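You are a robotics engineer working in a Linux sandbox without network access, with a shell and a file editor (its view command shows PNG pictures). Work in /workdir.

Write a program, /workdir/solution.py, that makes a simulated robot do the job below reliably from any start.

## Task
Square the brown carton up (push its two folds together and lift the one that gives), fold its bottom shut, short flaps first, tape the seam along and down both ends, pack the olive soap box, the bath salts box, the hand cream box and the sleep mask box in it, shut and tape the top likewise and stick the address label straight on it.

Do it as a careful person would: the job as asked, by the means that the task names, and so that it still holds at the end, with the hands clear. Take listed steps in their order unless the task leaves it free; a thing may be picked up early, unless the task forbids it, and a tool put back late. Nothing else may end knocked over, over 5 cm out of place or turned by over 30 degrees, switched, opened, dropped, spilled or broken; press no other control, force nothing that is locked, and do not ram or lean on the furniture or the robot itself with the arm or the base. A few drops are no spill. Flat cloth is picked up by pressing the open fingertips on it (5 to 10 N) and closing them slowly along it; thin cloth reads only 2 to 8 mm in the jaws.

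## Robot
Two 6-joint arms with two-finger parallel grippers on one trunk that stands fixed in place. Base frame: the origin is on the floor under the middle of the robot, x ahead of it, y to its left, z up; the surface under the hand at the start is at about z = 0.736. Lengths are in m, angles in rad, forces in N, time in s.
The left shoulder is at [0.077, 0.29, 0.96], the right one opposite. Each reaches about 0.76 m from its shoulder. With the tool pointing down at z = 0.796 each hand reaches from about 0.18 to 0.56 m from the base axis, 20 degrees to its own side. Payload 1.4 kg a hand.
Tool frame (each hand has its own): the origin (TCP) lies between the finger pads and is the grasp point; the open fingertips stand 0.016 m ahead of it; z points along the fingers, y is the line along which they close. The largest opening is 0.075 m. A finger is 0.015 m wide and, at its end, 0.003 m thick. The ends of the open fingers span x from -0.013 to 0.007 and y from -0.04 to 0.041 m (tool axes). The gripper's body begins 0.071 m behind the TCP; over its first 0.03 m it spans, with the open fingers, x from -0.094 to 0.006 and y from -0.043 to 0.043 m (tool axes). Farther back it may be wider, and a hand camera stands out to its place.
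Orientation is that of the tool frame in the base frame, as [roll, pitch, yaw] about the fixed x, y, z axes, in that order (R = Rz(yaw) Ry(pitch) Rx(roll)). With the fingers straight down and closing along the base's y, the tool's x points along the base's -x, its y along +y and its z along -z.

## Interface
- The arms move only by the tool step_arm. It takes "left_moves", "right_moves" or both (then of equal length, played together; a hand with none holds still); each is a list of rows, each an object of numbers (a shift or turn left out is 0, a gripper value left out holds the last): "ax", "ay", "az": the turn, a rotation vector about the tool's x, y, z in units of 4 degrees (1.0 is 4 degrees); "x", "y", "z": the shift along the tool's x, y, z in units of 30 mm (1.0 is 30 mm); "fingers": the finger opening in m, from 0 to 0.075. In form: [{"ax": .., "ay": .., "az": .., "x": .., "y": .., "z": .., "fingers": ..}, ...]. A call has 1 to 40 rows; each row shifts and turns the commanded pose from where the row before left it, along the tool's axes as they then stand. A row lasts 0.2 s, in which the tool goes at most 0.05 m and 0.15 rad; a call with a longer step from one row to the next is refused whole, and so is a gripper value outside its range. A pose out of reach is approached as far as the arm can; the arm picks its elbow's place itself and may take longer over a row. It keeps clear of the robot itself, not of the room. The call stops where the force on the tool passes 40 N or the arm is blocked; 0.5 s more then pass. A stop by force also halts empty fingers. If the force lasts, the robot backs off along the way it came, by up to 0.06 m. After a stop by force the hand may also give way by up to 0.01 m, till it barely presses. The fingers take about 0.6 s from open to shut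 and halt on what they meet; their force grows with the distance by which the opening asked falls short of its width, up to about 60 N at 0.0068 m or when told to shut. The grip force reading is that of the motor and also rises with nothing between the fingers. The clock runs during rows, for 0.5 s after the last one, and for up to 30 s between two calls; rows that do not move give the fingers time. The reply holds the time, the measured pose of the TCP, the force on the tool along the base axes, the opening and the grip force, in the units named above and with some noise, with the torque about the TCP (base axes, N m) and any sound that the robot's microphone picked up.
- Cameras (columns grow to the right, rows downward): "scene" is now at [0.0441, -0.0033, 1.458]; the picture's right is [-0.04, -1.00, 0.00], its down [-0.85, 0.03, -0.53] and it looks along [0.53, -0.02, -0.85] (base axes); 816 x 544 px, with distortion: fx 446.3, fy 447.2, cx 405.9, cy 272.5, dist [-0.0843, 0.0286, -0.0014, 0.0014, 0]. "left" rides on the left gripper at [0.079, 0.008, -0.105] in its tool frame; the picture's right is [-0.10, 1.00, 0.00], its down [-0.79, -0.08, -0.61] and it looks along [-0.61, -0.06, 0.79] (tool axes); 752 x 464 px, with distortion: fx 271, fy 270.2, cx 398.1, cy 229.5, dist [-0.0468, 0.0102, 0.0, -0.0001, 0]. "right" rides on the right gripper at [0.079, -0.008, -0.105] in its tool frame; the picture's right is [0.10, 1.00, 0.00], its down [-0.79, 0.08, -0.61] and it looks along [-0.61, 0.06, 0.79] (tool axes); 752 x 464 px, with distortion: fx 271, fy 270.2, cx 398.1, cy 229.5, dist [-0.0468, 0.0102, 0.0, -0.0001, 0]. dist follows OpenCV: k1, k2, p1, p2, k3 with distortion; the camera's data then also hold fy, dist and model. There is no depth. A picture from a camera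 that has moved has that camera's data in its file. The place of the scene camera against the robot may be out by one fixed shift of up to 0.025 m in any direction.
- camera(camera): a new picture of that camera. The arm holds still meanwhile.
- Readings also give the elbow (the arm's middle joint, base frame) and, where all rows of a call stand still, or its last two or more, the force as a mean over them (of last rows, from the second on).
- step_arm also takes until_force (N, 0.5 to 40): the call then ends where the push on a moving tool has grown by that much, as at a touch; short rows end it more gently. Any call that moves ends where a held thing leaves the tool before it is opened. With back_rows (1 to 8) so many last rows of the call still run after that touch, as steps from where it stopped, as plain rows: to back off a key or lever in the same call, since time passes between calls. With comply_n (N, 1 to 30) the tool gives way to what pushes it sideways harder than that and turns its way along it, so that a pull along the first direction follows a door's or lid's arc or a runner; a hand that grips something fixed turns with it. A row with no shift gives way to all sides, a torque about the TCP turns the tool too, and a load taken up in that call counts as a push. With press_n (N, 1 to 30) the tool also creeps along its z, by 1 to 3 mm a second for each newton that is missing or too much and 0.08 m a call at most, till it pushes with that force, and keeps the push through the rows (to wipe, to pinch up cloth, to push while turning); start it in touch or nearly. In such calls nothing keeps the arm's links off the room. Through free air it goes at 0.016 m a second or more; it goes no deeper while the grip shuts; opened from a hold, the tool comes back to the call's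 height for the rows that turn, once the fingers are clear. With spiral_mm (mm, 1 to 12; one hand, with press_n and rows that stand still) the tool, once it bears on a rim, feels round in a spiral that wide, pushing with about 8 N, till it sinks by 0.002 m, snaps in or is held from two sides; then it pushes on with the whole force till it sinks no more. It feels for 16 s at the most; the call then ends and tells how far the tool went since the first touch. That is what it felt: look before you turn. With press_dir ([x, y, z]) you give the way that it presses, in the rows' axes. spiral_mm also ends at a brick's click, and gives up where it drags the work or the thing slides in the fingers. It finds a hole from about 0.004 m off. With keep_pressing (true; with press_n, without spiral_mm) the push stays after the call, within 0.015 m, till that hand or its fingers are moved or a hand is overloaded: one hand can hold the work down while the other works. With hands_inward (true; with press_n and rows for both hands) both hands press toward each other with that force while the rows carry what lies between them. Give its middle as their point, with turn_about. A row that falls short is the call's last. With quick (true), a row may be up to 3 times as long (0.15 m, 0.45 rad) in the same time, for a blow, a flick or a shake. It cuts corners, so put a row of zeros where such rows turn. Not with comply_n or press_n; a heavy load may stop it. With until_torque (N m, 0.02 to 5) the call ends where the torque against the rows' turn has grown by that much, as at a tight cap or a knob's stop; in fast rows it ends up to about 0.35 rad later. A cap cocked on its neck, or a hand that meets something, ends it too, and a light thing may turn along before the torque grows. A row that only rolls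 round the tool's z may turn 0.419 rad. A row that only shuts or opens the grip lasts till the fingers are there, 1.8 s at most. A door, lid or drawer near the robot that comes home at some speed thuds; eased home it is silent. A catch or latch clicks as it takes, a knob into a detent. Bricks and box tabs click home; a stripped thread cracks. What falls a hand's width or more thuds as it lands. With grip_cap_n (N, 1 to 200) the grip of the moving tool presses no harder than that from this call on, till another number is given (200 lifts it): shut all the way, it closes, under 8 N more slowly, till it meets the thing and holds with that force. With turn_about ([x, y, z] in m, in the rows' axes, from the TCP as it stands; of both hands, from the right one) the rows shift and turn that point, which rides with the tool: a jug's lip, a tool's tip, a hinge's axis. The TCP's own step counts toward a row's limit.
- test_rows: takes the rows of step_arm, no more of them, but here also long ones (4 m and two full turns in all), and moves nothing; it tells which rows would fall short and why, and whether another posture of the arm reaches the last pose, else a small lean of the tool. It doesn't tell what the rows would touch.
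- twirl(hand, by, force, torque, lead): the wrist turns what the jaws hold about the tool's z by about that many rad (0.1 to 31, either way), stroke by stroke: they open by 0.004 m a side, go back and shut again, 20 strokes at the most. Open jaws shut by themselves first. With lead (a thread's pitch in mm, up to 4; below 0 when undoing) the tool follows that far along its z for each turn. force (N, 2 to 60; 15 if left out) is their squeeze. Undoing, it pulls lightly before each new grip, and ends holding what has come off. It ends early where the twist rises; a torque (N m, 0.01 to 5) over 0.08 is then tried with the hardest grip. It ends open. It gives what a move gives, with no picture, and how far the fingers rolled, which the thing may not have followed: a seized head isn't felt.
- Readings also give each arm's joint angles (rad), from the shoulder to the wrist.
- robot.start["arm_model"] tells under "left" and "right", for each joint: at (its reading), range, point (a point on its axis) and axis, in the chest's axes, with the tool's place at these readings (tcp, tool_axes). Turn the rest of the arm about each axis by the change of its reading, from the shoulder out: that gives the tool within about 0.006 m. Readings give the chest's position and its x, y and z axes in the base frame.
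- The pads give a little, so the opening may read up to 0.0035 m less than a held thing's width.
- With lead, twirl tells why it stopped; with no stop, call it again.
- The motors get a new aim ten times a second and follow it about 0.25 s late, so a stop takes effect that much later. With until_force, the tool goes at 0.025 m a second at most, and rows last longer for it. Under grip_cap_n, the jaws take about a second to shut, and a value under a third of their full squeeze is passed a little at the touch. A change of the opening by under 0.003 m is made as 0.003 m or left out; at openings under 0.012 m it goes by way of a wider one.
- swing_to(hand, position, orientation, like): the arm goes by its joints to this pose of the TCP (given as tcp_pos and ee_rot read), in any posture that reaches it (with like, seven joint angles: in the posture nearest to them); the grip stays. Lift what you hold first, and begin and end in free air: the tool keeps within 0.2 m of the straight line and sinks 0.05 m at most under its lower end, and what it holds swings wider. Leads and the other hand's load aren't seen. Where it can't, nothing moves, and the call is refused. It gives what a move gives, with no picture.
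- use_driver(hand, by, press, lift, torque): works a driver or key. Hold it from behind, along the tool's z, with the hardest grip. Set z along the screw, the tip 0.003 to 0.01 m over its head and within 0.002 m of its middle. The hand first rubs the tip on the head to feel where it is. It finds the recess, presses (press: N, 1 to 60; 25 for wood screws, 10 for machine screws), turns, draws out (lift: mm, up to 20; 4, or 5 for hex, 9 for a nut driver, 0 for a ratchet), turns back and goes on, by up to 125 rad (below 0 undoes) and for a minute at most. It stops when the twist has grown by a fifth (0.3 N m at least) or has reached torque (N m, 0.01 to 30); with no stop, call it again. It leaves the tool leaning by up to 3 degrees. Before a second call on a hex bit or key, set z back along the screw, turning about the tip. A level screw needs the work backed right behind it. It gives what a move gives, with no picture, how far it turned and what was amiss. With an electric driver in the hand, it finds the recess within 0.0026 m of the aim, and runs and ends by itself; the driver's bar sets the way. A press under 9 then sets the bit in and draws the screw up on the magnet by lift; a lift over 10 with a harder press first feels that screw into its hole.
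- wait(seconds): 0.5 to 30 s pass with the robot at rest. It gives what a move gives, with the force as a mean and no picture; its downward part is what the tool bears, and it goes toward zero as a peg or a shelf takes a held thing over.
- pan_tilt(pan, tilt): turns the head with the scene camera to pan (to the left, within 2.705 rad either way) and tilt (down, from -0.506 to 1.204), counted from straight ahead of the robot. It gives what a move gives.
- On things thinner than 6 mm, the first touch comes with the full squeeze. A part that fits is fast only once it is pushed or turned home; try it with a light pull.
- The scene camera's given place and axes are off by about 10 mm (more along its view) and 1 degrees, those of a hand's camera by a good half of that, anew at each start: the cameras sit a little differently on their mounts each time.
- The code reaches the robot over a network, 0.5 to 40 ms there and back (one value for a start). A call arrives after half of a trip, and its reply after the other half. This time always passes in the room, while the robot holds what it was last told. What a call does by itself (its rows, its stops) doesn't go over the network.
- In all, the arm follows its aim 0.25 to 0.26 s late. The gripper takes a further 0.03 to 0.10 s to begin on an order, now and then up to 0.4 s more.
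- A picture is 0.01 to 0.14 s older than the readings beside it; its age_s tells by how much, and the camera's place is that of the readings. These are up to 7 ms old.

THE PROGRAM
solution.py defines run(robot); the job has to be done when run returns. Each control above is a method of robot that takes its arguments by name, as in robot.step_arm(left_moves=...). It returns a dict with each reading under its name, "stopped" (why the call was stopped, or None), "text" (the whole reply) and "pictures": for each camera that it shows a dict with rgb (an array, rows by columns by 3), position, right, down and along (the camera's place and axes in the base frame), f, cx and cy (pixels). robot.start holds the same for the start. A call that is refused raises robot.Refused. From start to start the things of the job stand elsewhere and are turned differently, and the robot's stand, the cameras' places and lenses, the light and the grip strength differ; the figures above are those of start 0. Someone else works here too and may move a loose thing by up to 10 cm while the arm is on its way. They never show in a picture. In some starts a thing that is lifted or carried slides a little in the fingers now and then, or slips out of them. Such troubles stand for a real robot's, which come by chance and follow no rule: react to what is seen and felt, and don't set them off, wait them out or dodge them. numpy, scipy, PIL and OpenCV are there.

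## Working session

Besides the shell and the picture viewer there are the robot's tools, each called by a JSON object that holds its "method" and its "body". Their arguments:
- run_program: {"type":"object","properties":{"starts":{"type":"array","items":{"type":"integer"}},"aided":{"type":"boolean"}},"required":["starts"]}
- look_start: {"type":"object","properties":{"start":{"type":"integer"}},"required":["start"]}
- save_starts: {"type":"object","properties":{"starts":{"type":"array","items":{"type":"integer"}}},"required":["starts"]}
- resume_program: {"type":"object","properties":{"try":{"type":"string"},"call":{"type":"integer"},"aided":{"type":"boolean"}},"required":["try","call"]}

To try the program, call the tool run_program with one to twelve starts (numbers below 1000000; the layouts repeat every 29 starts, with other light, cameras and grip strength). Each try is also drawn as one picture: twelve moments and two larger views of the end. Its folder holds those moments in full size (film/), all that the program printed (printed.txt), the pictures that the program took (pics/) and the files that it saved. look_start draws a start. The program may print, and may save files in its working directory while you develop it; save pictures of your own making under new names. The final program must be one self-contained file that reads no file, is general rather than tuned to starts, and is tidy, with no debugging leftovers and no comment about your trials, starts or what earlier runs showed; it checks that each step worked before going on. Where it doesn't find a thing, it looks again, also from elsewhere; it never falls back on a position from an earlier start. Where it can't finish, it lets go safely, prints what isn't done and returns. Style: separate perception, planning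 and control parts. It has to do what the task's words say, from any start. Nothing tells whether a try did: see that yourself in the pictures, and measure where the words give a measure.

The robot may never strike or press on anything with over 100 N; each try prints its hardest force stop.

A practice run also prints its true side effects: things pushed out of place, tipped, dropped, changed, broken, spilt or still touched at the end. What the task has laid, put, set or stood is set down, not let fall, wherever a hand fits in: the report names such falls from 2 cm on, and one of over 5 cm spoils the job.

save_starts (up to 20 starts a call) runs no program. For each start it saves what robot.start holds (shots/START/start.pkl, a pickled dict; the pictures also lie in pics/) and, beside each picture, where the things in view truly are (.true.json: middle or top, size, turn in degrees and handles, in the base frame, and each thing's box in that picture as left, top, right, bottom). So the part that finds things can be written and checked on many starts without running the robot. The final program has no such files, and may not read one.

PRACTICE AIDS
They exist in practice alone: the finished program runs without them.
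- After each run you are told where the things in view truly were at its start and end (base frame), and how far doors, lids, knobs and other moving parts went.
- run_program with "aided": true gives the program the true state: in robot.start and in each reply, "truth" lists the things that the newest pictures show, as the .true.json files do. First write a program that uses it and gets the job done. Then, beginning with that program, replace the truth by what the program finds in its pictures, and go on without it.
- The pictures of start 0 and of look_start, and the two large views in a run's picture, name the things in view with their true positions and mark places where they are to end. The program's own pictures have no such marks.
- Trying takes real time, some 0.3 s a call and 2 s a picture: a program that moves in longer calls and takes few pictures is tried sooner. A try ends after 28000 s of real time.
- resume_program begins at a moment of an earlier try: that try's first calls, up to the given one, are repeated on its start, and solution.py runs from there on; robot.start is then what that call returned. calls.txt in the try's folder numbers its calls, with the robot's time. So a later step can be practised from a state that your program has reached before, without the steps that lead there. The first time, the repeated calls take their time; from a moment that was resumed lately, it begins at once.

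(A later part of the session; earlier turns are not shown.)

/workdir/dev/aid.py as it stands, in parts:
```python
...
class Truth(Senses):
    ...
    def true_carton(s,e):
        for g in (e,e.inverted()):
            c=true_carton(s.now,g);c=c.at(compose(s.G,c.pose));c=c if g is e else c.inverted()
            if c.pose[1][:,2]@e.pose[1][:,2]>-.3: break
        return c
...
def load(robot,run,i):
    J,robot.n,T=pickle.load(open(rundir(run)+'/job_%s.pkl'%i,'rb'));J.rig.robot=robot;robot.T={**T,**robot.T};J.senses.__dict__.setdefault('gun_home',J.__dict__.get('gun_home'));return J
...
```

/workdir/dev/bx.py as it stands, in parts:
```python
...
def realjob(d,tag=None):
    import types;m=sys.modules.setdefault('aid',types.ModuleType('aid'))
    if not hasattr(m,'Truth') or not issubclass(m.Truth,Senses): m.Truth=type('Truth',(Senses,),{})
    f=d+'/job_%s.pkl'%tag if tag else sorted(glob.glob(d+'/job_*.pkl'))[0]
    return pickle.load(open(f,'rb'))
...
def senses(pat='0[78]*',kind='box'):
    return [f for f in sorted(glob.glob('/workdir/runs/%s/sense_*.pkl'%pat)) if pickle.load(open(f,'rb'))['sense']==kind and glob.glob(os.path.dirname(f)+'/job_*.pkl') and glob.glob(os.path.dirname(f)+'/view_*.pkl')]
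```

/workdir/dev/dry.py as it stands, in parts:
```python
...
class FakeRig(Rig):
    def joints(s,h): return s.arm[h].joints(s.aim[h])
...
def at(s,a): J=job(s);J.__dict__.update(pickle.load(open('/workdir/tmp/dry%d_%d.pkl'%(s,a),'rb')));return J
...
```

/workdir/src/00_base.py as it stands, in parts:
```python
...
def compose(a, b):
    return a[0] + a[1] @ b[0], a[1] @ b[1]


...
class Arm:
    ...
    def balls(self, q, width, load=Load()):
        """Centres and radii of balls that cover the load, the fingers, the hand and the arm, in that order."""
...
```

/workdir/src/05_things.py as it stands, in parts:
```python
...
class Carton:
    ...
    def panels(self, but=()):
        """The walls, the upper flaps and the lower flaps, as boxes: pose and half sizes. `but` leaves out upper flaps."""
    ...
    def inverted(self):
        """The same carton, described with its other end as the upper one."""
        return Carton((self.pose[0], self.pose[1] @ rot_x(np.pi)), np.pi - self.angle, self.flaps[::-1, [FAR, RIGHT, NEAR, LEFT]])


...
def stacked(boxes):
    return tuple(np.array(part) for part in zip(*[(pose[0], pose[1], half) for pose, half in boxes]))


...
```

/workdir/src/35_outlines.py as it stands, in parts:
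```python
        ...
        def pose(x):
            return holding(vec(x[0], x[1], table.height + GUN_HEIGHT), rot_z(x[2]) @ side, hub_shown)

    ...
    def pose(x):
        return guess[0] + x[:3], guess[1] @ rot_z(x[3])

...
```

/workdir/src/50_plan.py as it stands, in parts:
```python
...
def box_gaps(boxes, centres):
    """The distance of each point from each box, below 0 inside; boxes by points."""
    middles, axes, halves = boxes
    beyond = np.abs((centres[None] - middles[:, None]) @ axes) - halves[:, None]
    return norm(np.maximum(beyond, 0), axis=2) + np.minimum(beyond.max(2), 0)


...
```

```bash
cd /workdir && cat src/40_carton.py src/45_senses.py; sed -n 1,145p src/05_things.py
```

```text
# ======================================================================================
# Perception: the carton, by its outline and its edges
# ======================================================================================

RIM = np.array([(x, 0.0, z) for z in (-1, 1) for x in np.linspace(-0.88, 0.88, 8)]
               + [(x, 0.0, z) for x in (-1, 1) for z in np.linspace(-0.75, 0.75, 4)])
RIM_STEP = np.where(np.abs(RIM[:, :1]) < 1, 0.25 * X, 0.5 * UP)
RIM_USED = ((RIM[:, 2] > -1) | (np.arange(12)[:, None] < 4)).ravel()       # a crease counts once


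def rim_points(boxes, rim=RIM):
    middles, axes, halves = boxes
    return (middles[:, None] + (rim * halves[:, None]) @ axes.transpose(0, 2, 1)).reshape(-1, 3)[RIM_USED]


def depths(view, boxes, pixels):
    """The depth at which the rays through some pixels first meet one of the boxes; infinite if they miss."""
    middles, axes, halves = boxes
    eyes, slopes = (view.pose[0] - middles)[:, None] @ axes, 1 / (view.rays(pixels) @ axes + 1e-12)
    middle, half = -eyes * slopes, halves[:, None] * np.abs(slopes)
    entry, leave = (middle - half).max(2), (middle + half).min(2)
    return np.where((entry < leave) & (leave > 0), entry, np.inf).min(0)


class CartonSight:
    """What one picture says about the carton: where board shows, and where edges do. Off the table, brown says little."""

    EDGE_WORTH = 3.0      # an edge counts as much as so many pixels of outline

    def __init__(self, picture, table):
        self.view, self.open = picture.view, picture.open
        self.misaim = 0.3 if picture.view.name == "scene" else 1.8      # by how many pixels the whole picture may be off
        self.board = (2 * picture.board() - 1) * (1 - picture.red()) * picture.open
        rays = coarse_rays(self.view)
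        backed_by_table = table.inset(self.view.pose[0] + rays * (table.height - self.view.pose[0][2]) / np.minimum(rays[..., 2:], -1e-6)) > 0
        self.evidence = np.minimum(self.board, 0.15 + 0.85 * cv2.resize(np.float32(backed_by_table), self.open.shape[::-1]))
        self.slopes = np.dstack([cv2.Sobel(picture.light, -1, *order) * picture.open / 8 for order in ((1, 0), (0, 1))])

    def edges(self, boxes):
        """The rim points in sight: indices, pixels, steps along the edge, normals, and 1 or -1 by the side that is off the carton."""
        view, points = self.view, rim_points(boxes)
        pixels, depth = view.project(points), local(view.pose, points)[:, 2]
        shown = np.flatnonzero((depth > 0.05) & (sample(self.open, pixels) > 0.5) & (depths(view, boxes, pixels) > depth - 0.008))
        pixels, scale = pixels[shown], view.focal[0] / depth[shown, None]
        steps, faces = (view.project(rim_points(boxes, RIM + by)[shown]) - pixels for by in (RIM_STEP, Y))
        normals = steps[:, ::-1] * (1, -1) / norm(steps, axis=1, keepdims=True)
        off = [np.all([np.isinf(depths(view, boxes, pixels + side * by * scale * normals)) for by in (0.004, 0.014)], 0) for side in (1, -1)]
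        outward = off[0] * 1.0 - off[1]
        return shown, pixels + (outward * np.abs(np.sum(faces * normals, 1)))[:, None] * normals, steps, normals, outward

    def profiles(self, image, pixels, steps, normals, offsets):
        """Across each piece of edge: the values of an image, and the evidence of an edge."""
        spots = pixels[:, None, None] + offsets[:, None, None] * normals[:, None, None] + vec(-0.33, 0, 0.33)[:, None] * steps[:, None, None]
        slopes = sample(self.slopes, spots)
        across = np.sum(slopes * normals[:, None, None], -1) ** 2
        return sample(image, spots).mean(2), self.EDGE_WORTH * ((across / (np.sum(slopes ** 2, -1) + 0.025 ** 2)) ** 2).mean(2)

    def support(self, carton):
        """How well the picture agrees with a carton. Edges that fall on each other count once."""
        _, pixels, steps, normals, _ = self.edges(stacked(carton.panels()))
        edge = self.profiles(self.evidence, pixels, steps, normals, np.arange(-2.0, 2.1))[1].max(1) - 0.3 * self.EDGE_WORTH
        lengths, offsets = norm(steps, axis=1), pixels - pixels[:, None]
        overlaps = np.clip((lengths + lengths[:, None]) / 2 - norm(offsets, axis=2), 0, np.minimum(lengths, lengths[:, None]))
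        lengths *= lengths / np.sum(overlaps * (np.abs(np.sum(offsets * normals[:, None], 2)) < 4) * (normals @ normals.T) ** 4, 1)
        return (covered(self.view, self.evidence, list(map(corners, carton.panels()))) + 3 * edge @ lengths) * self.weight(carton)

    def weight(self, carton):
        return max(norm(self.view.pose[0] - carton.pose[0]), 0.15) / self.view.focal[0] / 0.025

    def linearised(self, carton, varied, reach):
        """How each rim point in sight moves across its edge with the carton and with the camera's aim, and its scores up to `reach` either way."""
        shown, pixels, steps, normals, outward = self.edges(stacked(carton.panels()))
        places = np.array([self.view.project(rim_points(stacked(one.panels()))[shown]) for one in [carton] + varied])
        board, edge = self.profiles(self.evidence, pixels, steps, normals, np.arange(-reach, reach + 1.0))
        scores = outward[:, None] * (np.cumsum(board, 1) - board / 2) + ndimage.gaussian_filter1d(edge, 0.7 + reach / 30, 1)
        return (100 * np.sum((places[1:] - places[0]) * normals, 2).T, normals * self.misaim,
                scores * norm(steps, axis=1, keepdims=True) * self.weight(carton))


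def doubts(across=0.015, height=0.001, tilt=0.7, yaw=5.0, angle=3.0, flaps=8.0):
    """How far a carton may be from what is expected of it; the angles are given in degrees."""
    return np.r_[across, across, height, rad([tilt, tilt, yaw, angle]), rad(flaps) * np.ones(4)]


def fit_carton(sights, expected, doubt, anchor=lambda carton: carton.wall(NEAR)):
    """The carton near an expected one that agrees best with the sights. The doubts about its pose are those of the frame anchor(carton)."""
    rng, (point, axes) = np.random.default_rng(0), anchor(expected)
    z, misaims = np.zeros(len(doubt)), np.zeros(2 * len(sights))

    def varied(z):
        x = z * doubt
        carton = Carton(expected.pose, expected.angle + x[6], expected.flaps + np.outer((1, 0), x[7:]))
        return carton.moved(anchor(carton), (point + x[:3], turn(x[3:6]) @ axes))

    for spread, reach in ((1.3, 45), (0.7, 25), (0.3, 12), (0.12, 6)):
        carton, neighbours = varied(z), [varied(z + 0.01 * step) for step in np.eye(len(z))]
        motions, slips, scores = zip(*(sight.linearised(carton, neighbours, reach) for sight in sights))
        motions, scores, middle = np.c_[np.vstack(motions), block_diag(*slips)], np.vstack(scores), np.r_[z, misaims]
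        covariance, rows = spread ** 2 * np.eye(len(middle)), np.arange(len(scores)) * (2 * reach + 1)
        for _ in range(14):
            brood = rng.multivariate_normal(middle, covariance, 240)
            part, whole = np.modf(np.clip((brood - np.r_[z, 0 * misaims]) @ motions.T + reach, 0, 2 * reach - 0.01) + rows)
            totals = np.sum(scores.take(whole.astype(int)) * (1 - part) + scores.take(whole.astype(int) + 1) * part, 1)
            steps = brood[np.argsort(2 * np.sum(brood ** 2, 1) - totals)[:30]] - middle
            middle, covariance = middle + steps.mean(0), 0.3 * covariance + 0.7 * steps.T @ steps / len(steps)
        z, misaims = np.split(middle, [len(z)])
    return varied(z)


def support(sights, carton):
    return sum(sight.support(carton) for sight in sights)


def agreement(sights, carton):
    """The share of a carton's outline that has board inside it, and an edge or something else outside."""
    sums = np.zeros(2)
    for sight in sights:
        _, pixels, steps, normals, outward = sight.edges(stacked(carton.panels()))
        board, edge = sight.profiles(sight.board, pixels, steps, normals * outward[:, None], np.linspace(-0.26, 0.26, 7) / sight.weight(carton))
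        ends = np.maximum(1 - board[:, -1], 2 * edge[:, 2:-2].max(1) / sight.EDGE_WORTH) * np.maximum(board[:, 0], 0) / 2
        weights = np.abs(outward) * norm(steps, axis=1) * sight.weight(carton)
        sums += weights @ ends, weights.sum()
    return sums[0] / (sums[1] + 1)


def scan_flaps(sights, carton):
    """The carton with each upper flap at the angle, of all at which it can rest, that the sights support best."""
    shut = carton.folded(range(4), 90)
    if carton.flaps[UPPER].min() > rad(20) and not carton.shut(UPPER):
        if carton.flaps[UPPER, list(SIDES)].mean() > rad(60) or support(sights, shut) > support(sights, carton):
            return shut
    for wall in SIDES + ENDS:
        now = deg(carton.flaps[UPPER, wall])
        if wall in SIDES or carton.flaps[UPPER, list(SIDES)].max() < 1:
            angles = [now] + [angle for angle in (*range(-21, 60 if wall in SIDES else 85, 7), 90) if abs(angle - now) > 14]
            carton = carton.folded([wall], max(angles, key=lambda angle: support(sights, carton.folded([wall], angle)) + 15 * (angle == now)))
    return carton


def place_carton(sights, carton, spread):
    """The carton shifted and turned on the table to where its rough outline covers the most board."""
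    points = local(carton.pose, np.vstack([corners(panel) for panel in carton.panels()]))
    points, weights = points[ConvexHull(points).vertices], [sight.weight(carton) ** 2 for sight in sights]

    def pose(x):
        return carton.pose[0] + (x[0], x[1], 0.0), rot_z(x[2]) @ carton.pose[1]

    def cover(x):
        return 0.003 * sum(weight * covered(sight.view, sight.evidence, [place(pose(x), points)]) for sight, weight in zip(sights, weights))

    return carton.at(pose(search(cover, np.zeros(3), (spread, spread, 6 * spread), np.inf, 20, 1)[0]))


def find_carton(sights, guesses, doubt):
    """The carton at rest: as the first guess has it if that agrees with the sights, else as the best of them has it; or None."""
    def fitted(carton):
        for _ in range(2):
            carton = fit_carton(sights, carton, doubt(carton))
            scanned = scan_flaps(sights, carton) if carton.stands() else carton
            if np.abs(scanned.flaps - carton.flaps).max() < 0.01:
                return carton
            carton = scanned
        return fit_carton(sights, carton, doubt(carton))

    carton = fitted(guesses[0])
    if agreement(sights, carton) < 0.75:
        carton = max([carton] + [fitted(place_carton(sights, guess, 0.06)) for guess in guesses], key=partial(support, sights))
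    return carton if agreement(sights, carton) > 0.5 else None


def tape_shares(pictures, carton):
    """How much of the right end's strip, of the seam and of the left end's strip is taped; None for what is not in sight."""
    down, along = np.linspace(0.04, 0.015, 6), np.linspace(-0.1, 0.1, 21)
    shares = []
    for normal, line in ((X, [(END, 0.0, z) for z in down]), (UP, [(x, 0.0, TOP) for x in along]), (-X, [(-END, 0.0, z) for z in down])):
        points = place(carton.pose, np.array(line)[:, None] + np.outer((-0.008, 0.008, -0.045, 0.045), Y))
        worths = [unit(local(carton.pose, picture.view.pose[0]) - line[0]) @ normal * sample(picture.open, picture.view.project(points)).min()
                  for picture in pictures]
        best, asides = pictures[np.argmax(worths)], vec(-0.015, 0.0, 0.015)[:, None, None, None] * carton.pose[1][:, 1]
        colours = sample(np.dstack([best.light / 0.075, best.warm / 0.12, best.green / 0.035]), best.view.project(points + asides))
        unlike = norm(colours[:, :, :2] - colours[:, :, 2:].mean(2, keepdims=True), axis=3)
        shares.append(np.mean(unlike > 1, (1, 2)).max() if max(worths) > 0.2 else None)
    return shares


# ======================================================================================
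# Perception: looking at the work
# ======================================================================================

CAMERAS = ("scene",) + HANDS


def near(seen, expected, name):
    """A pose that was seen, unless the thing has been moved."""
    if np.max(np.divide(apart(found(seen, name), expected), (0.035, 0.3))) > 1:
        raise Unfinished("the %s is not where it was" % name)
    return seen


def doubts_at_rest(carton):
    rigid = carton.shut(LOWER) or carton.flaps[UPPER, LEFT] > 0.9
    untouched = carton.shut(LOWER) & (carton.flaps[UPPER] == 0)
    return doubts(angle=1.2 if rigid else 6, flaps=8 * ~untouched if carton.stands() and not carton.shut(UPPER) else 2)


class Senses:
    """Takes pictures and finds in them how a thing differs from what is expected of it."""

    def __init__(self, rig):
        self.rig, self.table, self.usual, self.gun_home = rig, None, {}, None

    def picture(self, view):
        return Picture(view, self.table.bare, self.usual.get(view.name))

    def pictures(self, *cameras):
        cameras = cameras or [camera for camera in CAMERAS if camera == "scene" or not len(self.rig.load[camera].balls)]
        return [self.picture(self.rig.look(camera)) for camera in cameras]

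    def sights(self, pictures):
        return [CartonSight(picture, self.table) for picture in pictures]

    def lags(self, expected):
        """Where the hands are, less where they were aimed."""
        return {hand: self.rig.lag(hand) for hand in expected}

    def carton(self, expected):
        """The carton on the table."""
        sights = self.sights(self.pictures())
        carton = fit_carton(sights, expected, doubts_at_rest(expected))
        near(carton.wall(NEAR) if agreement(sights, carton) > 0.45 else None, expected.wall(NEAR), "carton")
        return carton

    def hanging(self, expected):
        """The carton as it hangs by its left flap."""
        sights = self.sights(self.pictures("scene", "left"))
        carton = fit_carton(sights, expected, doubts(0.006, 0.006, 6, 6, 10, (1, 1, 1, 6)), lambda carton: carton.flap(LEFT))
        return found(carton if agreement(sights, carton) > 0.5 else None, "carton in the hand")

    def gun(self, expected):
        """The tape gun, about to be taken; where it lies the first time is its home."""
        gun = near(find_gun(self.pictures("scene", "right"), self.table), expected, "tape gun")
        self.gun_home = self.gun_home or gun
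        return gun

    def gun_grip(self, expected):
        return found(find_gun_grip(self.pictures(*CAMERAS), self.rig.pose("right"), expected), "tape gun in the hand")

    def box(self, expected, name, half, hand):
        return near(found(find_goods(name, self.pictures("scene", hand), self.table, (expected, half), False), name)[0], expected, name)

    def label(self, expected):
        return near(fit_label(self.pictures("scene", "left"), expected), expected, "label")

    def held_label(self, expected):
        return fit_label(self.pictures("scene"), expected, (0.004, 0.004, 0.004, 0.1)) or expected

    def calibrate(self, views, flat):
        """Find the robot's errors from views of the flat carton, and give that's true pose."""
        own = [[view for view in views if view.name == hand] for hand in HANDS]
        tips = [(mine[0], pixels) for mine, pixels in zip(own, map(find_fingertips, own)) if pixels is not None]
        for reaches in ((50, 50, 35, 20, 10, 5, 3, 3), (10, 5, 3, 3)):
            sightings = [pair for pair in ((view, sight_flat_carton(view, flat, reaches)) for view in views) if pair[1]]
            if min(sum(view.name == hand for view, _ in sightings) for hand in HANDS) < 4:
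                raise Unfinished("the hands' cameras do not see the flat carton")
            flat, misfit = calibrate(self.rig, flat, sightings, tips)
            for view in views:
                self.rig.correct(view)
        self.rig.aim = {hand: self.rig.pose(hand) for hand in HANDS}
        if misfit > 6:
            raise Unfinished("the views of the flat carton do not agree")
        return flat


# ======================================================================================
# The things' models
# ======================================================================================

LONG, SHORT, BOARD = 0.22, 0.16, 0.004        # the carton's inner length and width, its board
FLAP = 0.081
LONG_HINGE, SHORT_HINGE = 0.0505, 0.0465      # from the middle of the walls to the flaps' creases
INSET = 0.003                                 # of a flap's side from its wall's corner
NEAR, RIGHT, FAR, LEFT = range(4)             # the walls of the standing carton
ENDS, SIDES = (LEFT, RIGHT), (NEAR, FAR)
END_WALL, SIDE_WALL = dict(zip(HANDS, ENDS)), dict(zip(HANDS, SIDES))
UPPER, LOWER = range(2)
SQUARE = np.pi / 2
FLAT_HALF = vec((LONG + SHORT) / 2, LONG_HINGE + FLAP, 0.007)
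END, TOP = LONG / 2 + BOARD, LONG_HINGE + BOARD / 2   # the outer faces of the shut carton, from its middle


class Carton:
    """Four hinged walls round the z axis, the long ones along x, with a flap at either end of each.

    `angle` is that of the near left corner. A flap is at 0 in line with its wall and at SQUARE when shut."""

    def __init__(self, pose, angle=SQUARE, flaps=None):
        self.pose, self.angle, self._walls, self._panels = pose, angle, {}, None
        self.flaps = np.zeros((2, 4)) if flaps is None else np.array(flaps, float)

    def wall(self, wall):
        """A wall's frame: in the middle of its board, x along it, y inward and z along the carton's axis."""
        if wall not in self._walls:
            slant = vec(np.cos(self.angle), np.sin(self.angle), 0.0)
            middle = (-SHORT * slant, LONG * X, SHORT * slant, -LONG * X)[wall] / 2
            R = rot_z(np.pi * (wall // 2) + self.angle * (wall % 2))
            self._walls[wall] = compose(self.pose, (middle - BOARD / 2 * R[:, 1], R))
        return self._walls[wall]

    def flap(self, wall, end=UPPER, angle=None):
        """A flap's frame: in the middle of its crease, x along that, y inward and z to its free edge."""
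        angle = self.flaps[end, wall] if angle is None else angle
        R = rot_y(np.pi * end)
        return compose(self.wall(wall), ((LONG_HINGE, SHORT_HINGE)[wall % 2] * R[:, 2], R @ rot_x(-angle)))

    def panels(self, but=()):
        """The walls, the upper flaps and the lower flaps, as boxes: pose and half sizes. `but` leaves out upper flaps."""
        if not self._panels:
            halves = [vec((LONG, SHORT)[wall % 2] / 2, BOARD / 2, (LONG_HINGE, SHORT_HINGE)[wall % 2]) for wall in range(4)]
            self._panels = [(self.wall(wall), halves[wall]) for wall in range(4)] + [
                (backed(self.flap(wall, end), -FLAP / 2), vec(halves[wall][0] - INSET, BOARD / 2, FLAP / 2))
                for end in (UPPER, LOWER) for wall in range(4)]
        return [panel for index, panel in enumerate(self._panels) if index - 4 not in but]

    def bounds(self):
        """The box round it all."""
        points = local(self.pose, np.vstack([corners(panel) for panel in self.panels()]))
        return (place(self.pose, (points.max(0) + points.min(0)) / 2), self.pose[1]), np.ptp(points, axis=0) / 2

    def footing(self, height):
        """The level pose under its middle."""
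        return vec(*self.pose[0][:2], height), rot_z(heading(self.pose[1][:, 0]))

    def stands(self):
        return self.pose[1][2, 2] > 0.9

    def shut(self, end):
        return self.flaps[end, list(SIDES)].min() > rad(78)

    def at(self, pose):
        return Carton(pose, self.angle, self.flaps)

    def moved(self, source, target):
        """The carton moved so that a frame that is fixed to it comes from one pose to another."""
        return self.at(compose(target, compose(invert(source), self.pose)))

    def folded(self, walls, degrees):
        """The carton with some upper flaps at other angles."""
        flaps = self.flaps.copy()
        flaps[UPPER, list(walls)] = rad(degrees)
        return Carton(self.pose, self.angle, flaps)

    def inverted(self):
        """The same carton, described with its other end as the upper one."""
        return Carton((self.pose[0], self.pose[1] @ rot_x(np.pi)), np.pi - self.angle, self.flaps[::-1, [FAR, RIGHT, NEAR, LEFT]])


def lying(flat, angle):
    """The carton opened by an angle from flat, still on the same long wall."""
    return Carton(compose(flat, (vec(np.cos(angle) - 1, 0.0, np.sin(angle)) * SHORT / 2 + BOARD * UP, rot_x(SQUARE))), angle)


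def flat_of(carton):
    """The pose that the lying carton has when it is flat."""
    R = rot_z(heading(carton.pose[1][:, 0]))
    return carton.wall(NEAR)[0] + R @ (SHORT / 2, 0.0, -BOARD / 2), R


def ways_to_rest(carton, height, righted):
    """How else the carton may have come to rest at its place. On its flaps it has the same outline as on its bottom, once `righted`."""
    spot = carton.footing(height)
    standing = Carton(above(spot, LONG_HINGE + FLAP))
    if not (carton.shut(UPPER) or carton.shut(LOWER)):
        return [lying(spot, rad(angle)) for angle in (2, 26, 60)] + [Carton(standing.pose, rad(angle)) for angle in (55, 82)]
    standing = standing.folded(range(4), 90)
    return [standing.at(compose(spot, ((SHORT / 2 + BOARD) * UP, rot_x(-SQUARE)))), standing.inverted().at(above(spot, TOP)) if righted else standing]


CORNERS = np.array(list(itertools.product((-1.0, 1.0), repeat=3)))
GOODS = ("olive soap box", "bath salts box", "hand cream box", "sleep mask box")
USUAL_HALF = dict(zip(GOODS, np.array([(75, 48, 30), (70, 45, 40), (85, 34, 30), (75, 50, 26)]) / 2000))
LABEL_HALF = vec(0.057, 0.038, 0.0)           # x along the label, from its free end to its feeder
FEEDER = (vec(0.026, 0.0, -0.0375), np.eye(3)), vec(0.059, 0.06, 0.0375)


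def corners(box):
    return place(box[0], CORNERS * box[1])


def stacked(boxes):
    return tuple(np.array(part) for part in zip(*[(pose[0], pose[1], half) for pose, half in boxes]))


def within_frame(pose, boxes):
    """Boxes given in a pose's frame, in the outer frame."""
    return [(compose(pose, own), half) for own, half in boxes]


def drum(x, y, radius, *heights):
    angles = np.linspace(0, 2 * np.pi, 16, endpoint=False)
    return np.array([(x + radius * np.cos(a), y + radius * np.sin(a), z) for z in heights for a in angles])


# The tape gun: x from its handle to its roller, z along the roll's axis and up when it lies on its plate.
GUN_HEIGHT, GUN_WEIGHT = 0.029, 4.3
ROLL, ROLLER, GUN_CENTRE = vec(0.04, 0.01, 0.0), vec(0.141, -0.05, 0.0), vec(0.026, 0.0, -0.01)
HANDLE = (vec(-0.09, -0.018, 0.0), np.eye(3)), vec(0.063, 0.011, 0.015)
GUN_BOXES = [HANDLE, ((ROLL, np.eye(3)), vec(0.048, 0.048, 0.029)), ((vec(0.115, -0.035, 0.0), rot_z(-0.5)), vec(0.042, 0.018, 0.029))]
GUN_ROOM = (vec(0.0, -0.02, 0.0), np.eye(3)), vec(0.16, 0.085, GUN_HEIGHT)
GUN_BALLS = np.array([(x, -0.018, 0.0, 0.018) for x in (-0.14, -0.115, -0.09, -0.04)]
                     + [(0.04 + 0.028 * np.cos(a), 0.01 + 0.028 * np.sin(a), 0.0, 0.029) for a in np.arange(6) * np.pi / 3]
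                     + [(x, y, z, 0.015) for x, y in ((0.141, -0.05), (0.11, -0.033)) for z in (-0.014, 0.014)])
GUN_FEET = drum(0.03, 0.0, 0.05, 0.0)[::4]
GUN_PARTS = {"handle": corners(HANDLE), "roll": drum(0.04, 0.01, 0.0527, -0.024, 0.024), "hub": drum(0.04, 0.01, 0.036, 0.024),
             "plate": np.array([(x, y, -GUN_HEIGHT) for x, y in ((-0.037, -0.033), (0.145, -0.052), (0.072, 0.024), (-0.037, 0.024))]),
             "roll beside plate": drum(0.04, 0.01, 0.0527, -0.024)[1:8]}
ABOUT_HANDLE = 2 * HANDLE[0][0] * Y, rot_x(np.pi)      # the half turn that leaves the handle where it is
```

View /workdir/tmp/m0.png

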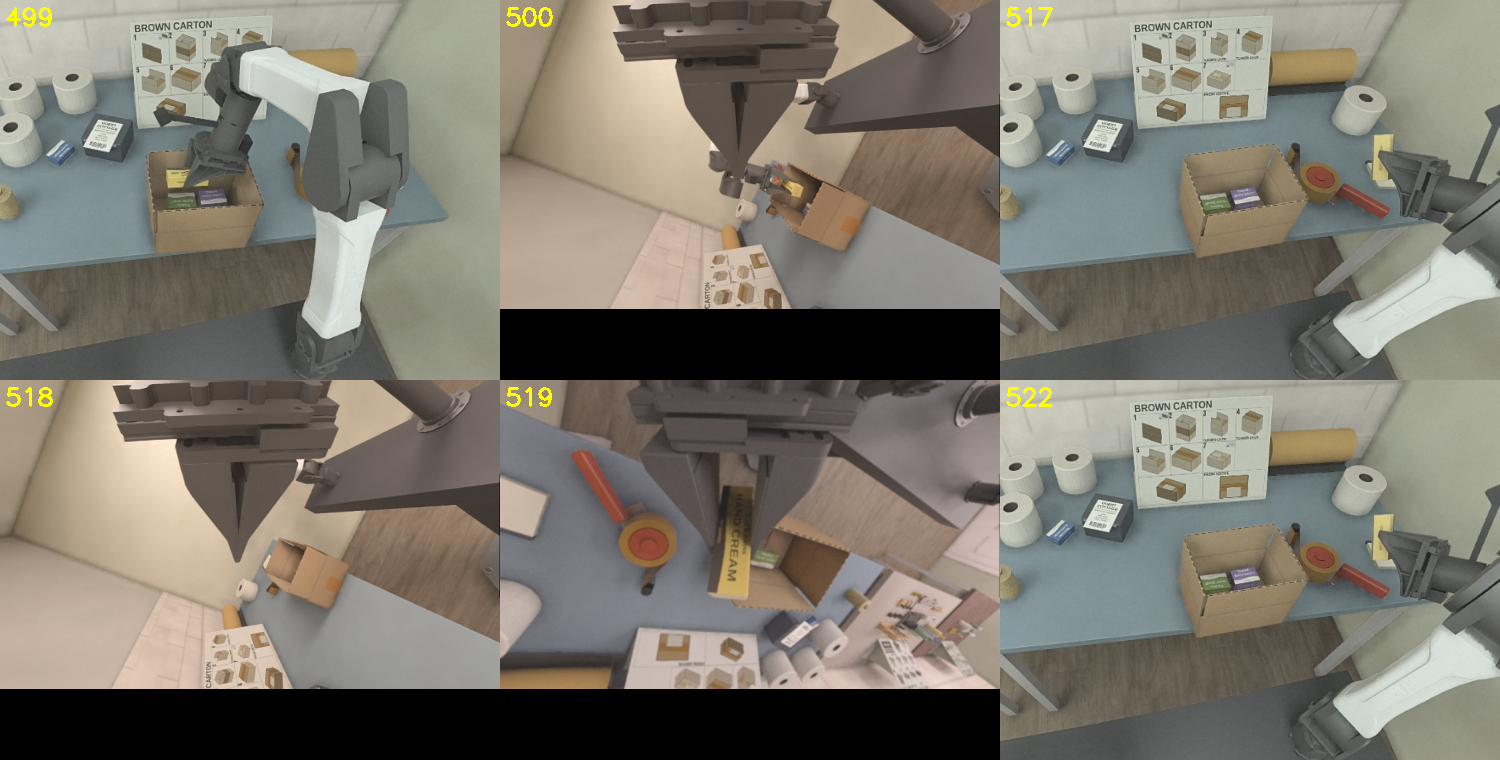

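```bash
cd /workdir && cat dev/tr.sh; bash dev/tr.sh 098_start99 497 516 | cut -c1-260; echo; cat dev/bx.py | head -60; ls runs/098_start99 | head -40
```

```text
#!/bin/bash
# tr.sh run from to
awk -F'[# ]' -v a=$2 -v b=$3 '$2>=a&&$2<=b' $(ls -d /workdir/runs/$1* | head -1)/trace.txt | sed 's/ z\[-\?[01]\..*th/ th/; s/\[0 0 0 0 0 0 0 0\]//; s/ lag//g' | cut -c1-170
#497 put_box:642 r[2 0 0] P[0 0 0] w31.5 C[442 -206 794] y-96 th88 [0 90 90 90 1 1 1 -2]
#498 put_box:642 r[-1 -1 -1] P[0 0 0] w31.5 C[442 -206 794] y-96 th88 [0 90 90 90 1 1 1 -2]
#500 carton d[0 2 0] r[0 1 1] th93 up[0 0 0 0] lo[87 90 90 88] ERR d[0 2 -5] r[-1 0 0] th0 up[-1 -1 -1 2] lo[-3 0 0 -2] ag0.76
#501 put_box:645 r[1 -2 -1] P[0 0 -1] w31.5 C[442 -206 794] y-96 th88 [0 90 90 90 1 1 1 -2]
#502 put_box:645 r[-1 -1 -3] P[0 0 0] w31.5 C[442 -206 794] y-96 th88 [0 90 90 90 1 1 1 -2]
#503 put_box:645 r[0 0 2] P[0 0 -1] w31.5 C[442 -206 794] y-96 th88 [0 90 90 90 1 1 1 -2]
#504 put_box:646 r[31 4 23] P[-2 2 -5] w31.5 C[444 -206 798] y-97 th88 [0 90 90 90 -1 1 1 -2]
#505 put_box:650 r[-2 1 3] P[0 -1 1] w31.5 C[442 -206 794] y-96 th88 [0 90 90 90 -1 1 1 -2]
#506 perform:157 l[0 1 0] P[0 0 0] w0.0 r[0 0 0] P[0 0 0] w31.5 C[442 -206 794] y-96 th88 [0 90 90 90 -1 1 1 -2]
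#507 put_back:797 r[12 6 -21] P[-1 -2 3] w31.5 C[442 -206 794] y-96 th88 [0 90 90 90 -1 0 1 -2]
#508 put_back:797 r[14 9 -45] P[-2 -1 1] w31.5 C[442 -206 794] y-96 th88 [0 90 90 90 -1 0 1 -2]
#509 put_back:797 r[16 8 -27] P[-1 -1 2] w31.5 C[442 -206 794] y-96 th88 [0 90 90 90 -1 0 1 -2]
#510 put_back:798 r[9 3 16] P[-3 -2 1] w31.5 C[442 -206 794] y-96 th88 [0 90 90 90 -1 0 1 -2]
#511 perform:157 r[6 1 12] P[-2 -2 3] w56.4 C[442 -206 794] y-96 th88 [0 90 90 90 -1 0 1 -2]
#512 back_off:793 r[6 1 11] P[-2 -2 3] w56.4 C[442 -206 794] y-96 th88 [0 90 90 90 -1 0 1 -2]
#513 rest:37 l[0 2 0] P[1 0 0] w0.0 C[442 -206 794] y-96 th88 [0 90 90 90 -1 0 1 -2]
#514 rest:37 r[-3 0 2] P[0 0 0] w23.7 C[424 -293 794] y-91 th88 [0 90 90 90 -1 1 1 0]
#515 rest:37 r[-2 4 -2] P[2 -1 0] w23.5 C[424 -293 794] y-91 th88 [0 90 90 0 -1 1 1 0]
#516 rest:37 r[-2 4 -2] P[2 -1 0] w23.5 C[424 -293 794] y-91 th88 [0 90 90 0 -1 1 1 0]

"test set for the goods finder: surveys and box senses of runs"
from dry import *
import warnings;warnings.simplefilter('ignore')
def realjob(d,tag=None):
    import types;m=sys.modules.setdefault('aid',types.ModuleType('aid'))
    if not hasattr(m,'Truth') or not issubclass(m.Truth,Senses): m.Truth=type('Truth',(Senses,),{})
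    f=d+'/job_%s.pkl'%tag if tag else sorted(glob.glob(d+'/job_*.pkl'))[0]
    return pickle.load(open(f,'rb'))
def pictures(d,J,a,b):
    V=[loadview(f) for f in sorted(glob.glob(d+'/view_*.pkl')) if a<=int(f[-8:-4])<=b]
    for v in V: Rig.correct(J.rig,v)
    return [J.senses.picture(v) for v in V]
def truebox(J,t):
    p=compose(J.senses.G,tpose(t));return p,np.array(t['size'])/2
def surveys(pat='08[3-9]'): return [os.path.dirname(f) for f in sorted(glob.glob('/workdir/runs/%s*/job_1.pkl'%pat))]
def senses(pat='0[78]*',kind='box'):
    return [f for f in sorted(glob.glob('/workdir/runs/%s/sense_*.pkl'%pat)) if pickle.load(open(f,'rb'))['sense']==kind and glob.glob(os.path.dirname(f)+'/job_*.pkl') and glob.glob(os.path.dirname(f)+'/view_*.pkl')]
calls.txt
film
film.png
job_1.pkl
job_2.pkl
job_3.pkl
job_4.pkl
job_5.pkl
job_6.pkl
job_c115.pkl
job_c153.pkl
job_c170.pkl
job_c192.pkl
job_c231.pkl
job_c299.pkl
job_c321.pkl
job_c340.pkl
job_c360.pkl
job_c385.pkl
job_c412.pkl
job_c437.pkl
job_c462.pkl
job_c484.pkl
job_c54.pkl
job_c562.pkl
job_c80.pkl
job_end.pkl
log.txt
pics
printed.txt
sense_0061.pkl
sense_0080.pkl
sense_0087.pkl
sense_0115.pkl
sense_0121.pkl
sense_0132.pkl
sense_0153.pkl
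sense_0158.pkl
sense_0170.pkl
sense_0177.pkl
```

```bash
cd /workdir && cat dev/aid.py | head -150
```

```text
"runs Job steps with logging; truth senses where asked"
import warnings;warnings.simplefilter("ignore")
from feas import *
class Truth(Senses):
    "logs the senses against the truth; saves the pictures for offline work"
    USE=set();G=None
    def true_carton(s,e):
        for g in (e,e.inverted()):
            c=true_carton(s.now,g);c=c.at(compose(s.G,c.pose));c=c if g is e else c.inverted()
            if c.pose[1][:,2]@e.pose[1][:,2]>-.3: break
        return c
    def true(s,n,e,*a):
        if n in('carton','hanging'): return s.true_carton(e)
        if n=='gun': p=compose(s.G,tpose(s.now['red tape gun']));return vec(*p[0][:2],e[0][2]),p[1]
        if n=='label': p=compose(s.G,tpose(s.now['address label']));y0=heading(e[1][:,0]);return p[0],rot_z(y0+wrap(heading(p[1][:,1])-y0,np.pi))
        if n=='box':
            t=s.now[a[0]];p=compose(s.G,tpose(t));y=heading(p[1][:,int(t['size'][1]>t['size'][0])]);y0=heading(e[1][:,0]);return p[0],rot_z(y0+wrap(y-y0,np.pi))
        if n=='gun_grip':
            g=s.now['red tape gun'];P=compose(s.rig.pose('right'),invert(e));c=local(P,place(s.G,g['centre']));d=c-local(P,place(s.G,g['handles'][0]))
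            return compose(invert((c,rot_y(-np.arctan2(d[2],d[0])))),e)
def diff(a,e):
    if isinstance(a,Carton): return '%s th%.0f up%s lo%s'%(diff(a.pose,e.pose),deg(a.angle),*np.round(deg(a.flaps)).astype(int))
    return 'd%s r%s'%(np.round(local(e,a[0])*1000).astype(int),np.round(deg(turn_of(e[1].T@a[1]))).astype(int))
def sq(t): return ' '.join(t.split()).replace('[ ','[')
def logged(s,n,e,a,real,tag=''):
    r=s.rig.robot;n0=r.n;s.now={};got=full=None;look=Rig.look;AG.clear()
    def lk(rig,name='scene'): v=look(rig,name);s.now.update(v.truth);return v
    Rig.look=lk
    try: full=real();got=full[0] if tag and n=='box' else full
    except Unfinished as x:
        if n not in s.USE or tag: raise
        print('   sense',n,'failed:',x)
    finally:
        Rig.look=look
        try: t=s.true(n,got or e,*a) if s.now and s.G else None
        except (KeyError,AttributeError) as x: t=None
        pickle.dump(dict(sense=n,find=bool(tag),expected=e,details=a,true=t,got=got,views=(n0+1,r.n),usual=s.usual),open('sense_%04d.pkl'%r.n,'wb'))
        big=got is None or (t is not None and worst_err(got,t)>.008)
        line=sq('#%d %s%s %s'%(r.n,tag,n,diff(got or t or e,e))+(' FAILED' if got is None else ' ERR '+err(got,t) if t is not None else '')+(' ag%.2f'%AG[-1] if AG else ''))
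        with open('trace.txt','a') as f: print(line,file=f)
        if big or LOUD: print(line)
    return t if n in s.USE and t is not None and not tag else full
LOUD=[];AG=[]
_ag=sol.agreement
def ag(*a): AG.append(_ag(*a));return AG[-1]
sol.agreement=ag
_ts=sol.tape_shares
def ts(*a): r=_ts(*a);print('tape shares',[None if x is None else round(float(x),2) for x in r]);return r
sol.tape_shares=ts
def worst_err(g,t): return .6*norm(rim_points(stacked(g.panels()))-rim_points(stacked(t.panels())),axis=1)[:160].max() if isinstance(g,Carton) else np.dot(apart(g,t),(1,.05))
def wrapsense(n): setattr(Truth,n,lambda s,e,*a:logged(s,n,e,a,lambda:getattr(Senses,n)(s,e,*a)))
def err(g,t): return diff(Carton(g.pose,g.angle-t.angle,g.flaps-t.flaps),t) if isinstance(g,Carton) else diff(g,t)
for n in('carton','hanging','gun','gun_grip','box','label','held_label'): wrapsense(n)
_find=Bench.find
def find(J,name,finder,*places):
    J.rest();n,e={'carton':('carton',J.carton),'tape gun':('gun',J.gun),'label':('label',J.label)}.get(name) or (('box',J.goods[name][0]) if name in GOODS else ('label',finder.keywords['guess']))
    return logged(J.senses,n,e,(name,),lambda:_find(J,name,finder,*places),'find ')
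Bench.find=find
_perf=Job.perform
def perform(s,p):
    if not s.rig.load['left'].source or 1: save(s,'c%d'%s.rig.robot.n,True)
    print('> #%d'%s.rig.robot.n,p.manoeuvre.func.__name__,brief(result(p)),worst(p) if p.ease()<.001 else '');return _perf(s,p)
Job.perform=perform
_call=Rig.call
def call(s,name,**kw):
    "trace of each move to trace.txt"
    r=_call(s,name,**kw)
    if name=='step_arm':
        import traceback
        w=next(('%s:%d'%(fr.name,fr.lineno) for fr in traceback.extract_stack()[::-1] if ('60_moves' in fr.filename or '80_job' in fr.filename) and fr.name!='roll'),'')
        T=s.robot.now;t=''
        try: c=true_carton(T);t='C%s y%.0f z%s th%.0f %s'%(np.round(c.pose[0]*1000).astype(int),deg(heading(c.pose[1][:,0])),np.round(c.pose[1][:,2],2),deg(c.angle),np.round(deg(c.flaps)).astype(int).ravel())
        except Exception: c=None
        with open('trace.txt','a') as f: print(sq('#%d %s %s %s'%(s.robot.n,w,' '.join('%s lag%s P%s w%.1f'%(h[0],np.round(s.lag(h)*1000).astype(int),np.round(s.push(h)).astype(int),s.width(h)*1000) for h in HANDS if h+'_moves' in kw),t)),file=f)
        with open('trace.pkl','ab') as f: pickle.dump(dict(n=s.robot.n,where=w,T=T,aim=dict(s.aim),pose={h:s.pose(h) for h in HANDS},w={h:s.width(h) for h in HANDS},load=dict(s.load),text=r['text'],t=r.get('t')),f)
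    return r
Rig.call=call
def save(J,i,quiet=False):
    r=J.rig.robot;J.rig.robot=None;J.rig.reading={k:v for k,v in J.rig.reading.items() if k!='pictures'}
    pickle.dump((J,r.n,r.T),open('job_%s.pkl'%i,'wb'));J.rig.robot=r
    if not quiet: print('== step',i,'at call',r.n,'t %.0f cpu %.0f'%(J.rig.reading['t'],time.process_time()))
def load(robot,run,i):
    J,robot.n,T=pickle.load(open(rundir(run)+'/job_%s.pkl'%i,'rb'));J.rig.robot=robot;robot.T={**T,**robot.T};J.senses.__dict__.setdefault('gun_home',J.__dict__.get('gun_home'));return J
def quiet():
    "everything goes to log.txt; only troubles are printed"
    import builtins;P=builtins.print
    def pr(*a,**k):
        if 'file' in k: return P(*a,**k)
        t=' '.join(map(str,a))
        with open('log.txt','a') as f: P(t,file=f)
        if t.startswith(('Trouble','UNFIN','The label')): P(t[:130])
    builtins.print=pr
def steps(J,first=0,last=99,attempts=2):
    sol.ATTEMPTS=attempts
    for i,(n,f) in list(enumerate(J.steps()))[first:last+1]:
        if not J.carry_out(n,f):
            for c in CAMERAS: J.rig.look(c)
            save(J,'end');break
        if i==0 and J.rig.robot.T:
            from data import gauge
            J.senses.G=gauge(flat_of(J.carton),J.rig.robot.T)
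        save(J,i+1)
    return J
def fresh(robot): rig=Rig(robot);return Job(rig,Truth(rig))
def quick(robot):
    "a Job as after the survey, from the stored world of this start (0..28)"
    from data import gauge,raw
    s=int(os.getcwd().split('start')[-1]);r0,f,B,g,l,tb,bases=world(s);rig=Rig(robot);rig.arm,rig.mount=r0.arm,r0.mount
    for h in HANDS: rig.anchor(h)
    rig.turn_head(-0.2,1.0)
    J=Job(rig,Truth(rig));J.table,J.carton,J.goods,J.gun,J.label=tb,lying(f,rad(2)),B,g,l;J.senses.table=tb;J.senses.G=gauge(f,raw(s)[3]);J.senses.usual=bases if isinstance(bases,dict) else {}
    J.rest();return J
```

```bash
cd /workdir && cat > tmp/c1.py <<'E'
import sys;sys.path.insert(0,'dev')
from bx import *
def trace(d):
    f=open(d+'/trace.pkl','rb');out=[]
    try:
        while 1: out.append(pickle.load(f))
    except EOFError: return out
d='runs/'+sys.argv[1];a,b=map(int,sys.argv[2:4])
J=realjob(d,'1')
for r in trace(d):
    if a<=r['n']<=b:
        h=sys.argv[4];arm=J.rig.arm[h]
        c=true_carton(r['T']);c=c.at(compose(J.senses.G,c.pose))
        if c.pose[1][2,2]<0: c=c.inverted()
        print(r['n'],r['where'])
        for nm,p in (('aim',r['aim'][h]),('pose',r['pose'][h])):
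            q=arm.joints(p);L=r['load'][h];C,R=arm.balls(q,r['w'][h],L)
            g=box_gaps(stacked(c.panels()[:8]),C)-R;i,j=np.unravel_index(g.argmin(),g.shape)
            g2=g[:,len(L.balls)+20:];i2,j2=np.unravel_index(g2.argmin(),g2.shape)
            print('  ',nm,np.round(p[0],3),'z',np.round(p[1][:,2],2),'x',np.round(p[1][:,0],2),'q',np.round(q,2),'gap %.0f panel %d ball %d | body %.0f panel %d ball %d'%(g.min()*1000,i,j-len(L.balls),g2.min()*1000,i2,j2))
        t=r['text'];import re
        print('    ',[l for l in t.split('\n') if not re.match(r'^(t:|left_|right_|chest|head)',l)][:4])
E
python3 tmp/c1.py 098_start99 503 512 right | cut -c1-330; python3 tmp/c1.py 098_start97 0 0 left; bash dev/tr.sh 098_start97 480 600 | grep -n put_box | head -40
```

```text
1:#480 put_box:642 l[-4 0 0] P[0 0 0] w34.1 C[440 -73 800] y-102 th89 [90 0 90 90 -1 0 1 -1]
2:#481 put_box:642 l[3 -1 1] P[-1 1 1] w34.1 C[440 -73 800] y-102 th89 [90 0 90 90 -1 0 1 -1]
3:#482 put_box:645 l[2 0 -1] P[0 1 1] w34.1 C[440 -73 800] y-102 th89 [90 0 90 90 -1 0 1 -1]
4:#483 put_box:645 l[-3 0 -3] P[0 1 2] w34.1 C[440 -73 800] y-102 th89 [90 0 90 90 -1 0 1 -1]
5:#484 put_box:645 l[1 0 3] P[0 0 0] w34.1 C[440 -73 800] y-102 th89 [90 0 90 90 -1 0 1 -1]
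6:#485 put_box:646 l[3 0 2] P[0 1 1] w34.1 C[440 -73 800] y-102 th89 [90 0 90 90 -1 0 1 -1]
7:#486 put_box:647 l[-3 1 -3] P[0 1 1] w34.1 C[440 -73 800] y-102 th89 [90 0 90 90 -1 0 1 -1]
8:#487 put_box:648 l[-4 2 -4] P[-1 1 1] w43.1 C[440 -73 800] y-102 th89 [90 0 90 90 -1 0 1 -1]
9:#488 put_box:650 l[-1 1 0] P[0 1 2] w43.1 C[440 -73 800] y-102 th89 [90 0 90 90 -1 0 1 -1]
22:#504 put_box:642 l[-4 1 -3] P[0 0 0] w34.7 C[440 -73 800] y-102 th89 [90 90 0 90 -1 -1 1 -1]
23:#505 put_box:642 l[2 -3 0] P[0 0 1] w34.7 C[440 -73 800] y-102 th89 [90 90 0 90 -1 -1 1 -1]
24:#506 put_box:642 l[1 0 0] P[-1 0 1] w34.7 C[440 -73 800] y-102 th89 [90 90 0 90 -1 -1 1 -1]
26:#509 put_box:645 l[5 -2 5] P[-1 0 -1] w34.1 C[440 -73 800] y-102 th89 [90 90 0 90 -1 -1 1 -4]
27:#510 put_box:645 l[-2 -1 -2] P[0 0 0] w34.1 C[440 -73 800] y-102 th89 [90 90 0 90 -1 -1 1 -3]
28:#511 put_box:645 l[-2 -2 -4] P[0 1 1] w34.1 C[440 -73 800] y-102 th89 [90 90 0 90 -1 -1 1 -3]
29:#512 put_box:646 l[1 1 22] P[1 1 -5] w34.1 C[440 -72 800] y-102 th89 [90 90 0 90 -1 -1 1 0]
30:#513 put_box:647 l[1 2 20] P[1 0 -10] w34.1 C[440 -72 800] y-102 th89 [90 90 0 90 -1 -1 1 0]
31:#514 put_box:648 l[1 11 18] P[1 -1 -11] w43.1 C[440 -72 800] y-102 th89 [90 90 0 90 -1 -1 1 -2]
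32:#515 put_box:650 l[0 -2 -17] P[-1 0 1] w43.1 C[440 -72 800] y-102 th89 [90 90 0 90 -1 -1 1 -1]
43:#529 put_box:642 l[-2 0 0] P[0 0 0] w51.2 C[440 -72 800] y-102 th89 [90 90 0 0 -1 0 1 -1]
44:#530 put_box:642 l[-1 1 -2] P[0 0 1] w51.2 C[440 -72 800] y-102 th89 [90 90 0 0 -1 0 1 -1]
45:#531 put_box:642 l[3 -1 -1] P[0 0 1] w51.2 C[440 -72 800] y-102 th89 [90 90 0 0 -1 0 1 -1]
46:#532 put_box:645 l[2 -2 2] P[0 0 1] w51.2 C[440 -72 800] y-102 th89 [90 90 0 0 -1 0 1 -1]
47:#533 put_box:645 l[-2 0 -1] P[0 0 1] w51.2 C[440 -72 800] y-102 th89 [90 90 0 0 -1 0 1 -1]
48:#534 put_box:645 l[3 0 0] P[0 0 1] w51.2 C[440 -72 800] y-102 th89 [90 90 0 0 -1 0 1 -1]
49:#535 put_box:646 l[1 0 2] P[0 0 0] w51.2 C[440 -72 800] y-102 th89 [90 90 0 0 -1 0 1 -1]
50:#536 put_box:647 l[0 0 0] P[0 0 -1] w51.2 C[440 -72 800] y-102 th89 [90 90 0 0 -1 0 1 -1]
51:#537 put_box:648 l[-1 0 -3] P[0 0 0] w60.1 C[440 -72 800] y-102 th89 [90 90 0 0 -1 0 1 -1]
52:#538 put_box:650 l[-1 1 -3] P[0 0 1] w60.1 C[440 -72 800] y-102 th89 [90 90 0 0 -1 0 1 -1]
64:#553 put_box:642 l[-2 -2 3] P[0 1 0] w51.8 C[440 -72 800] y-102 th89 [90 90 0 0 -1 -1 1 -1]
65:#554 put_box:642 l[0 0 -2] P[0 1 0] w51.8 C[440 -72 800] y-102 th89 [90 90 0 0 -1 -1 1 -1]
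66:#555 put_box:642 l[-1 0 -1] P[0 1 0] w51.8 C[440 -72 800] y-102 th89 [90 90 0 0 -1 -1 1 -1]
68:#558 put_box:645 l[5 -8 29] P[0 -2 -4] w51.8 C[440 -72 800] y-102 th89 [90 90 0 0 -1 -1 1 7]
69:#559 put_box:645 l[8 -9 30] P[-1 -3 -7] w51.8 C[440 -72 800] y-102 th89 [90 90 0 0 -1 -1 1 8]
70:#560 put_box:645 l[8 -7 30] P[-1 -4 -11] w51.8 C[440 -72 800] y-102 th89 [90 90 0 0 -1 -1 1 6]
71:#561 put_box:646 l[24 -38 36] P[-3 4 -7] w51.2 C[455 -22 800] y-105 th89 [90 90 0 0 -1 -14 1 89]
72:#564 put_box:650 l[-1 0 2] P[0 0 0] w51.2 C[451 -17 800] y-107 th89 [90 90 0 0 -1 -14 1 41]Traceback (most recent call last):
  File "/workdir/tmp/c1.py", line 12, in <module>
    h=sys.argv[4];arm=J.rig.arm[h]
                      ^^^^^
AttributeError: 'tuple' object has no attribute 'rig'
```

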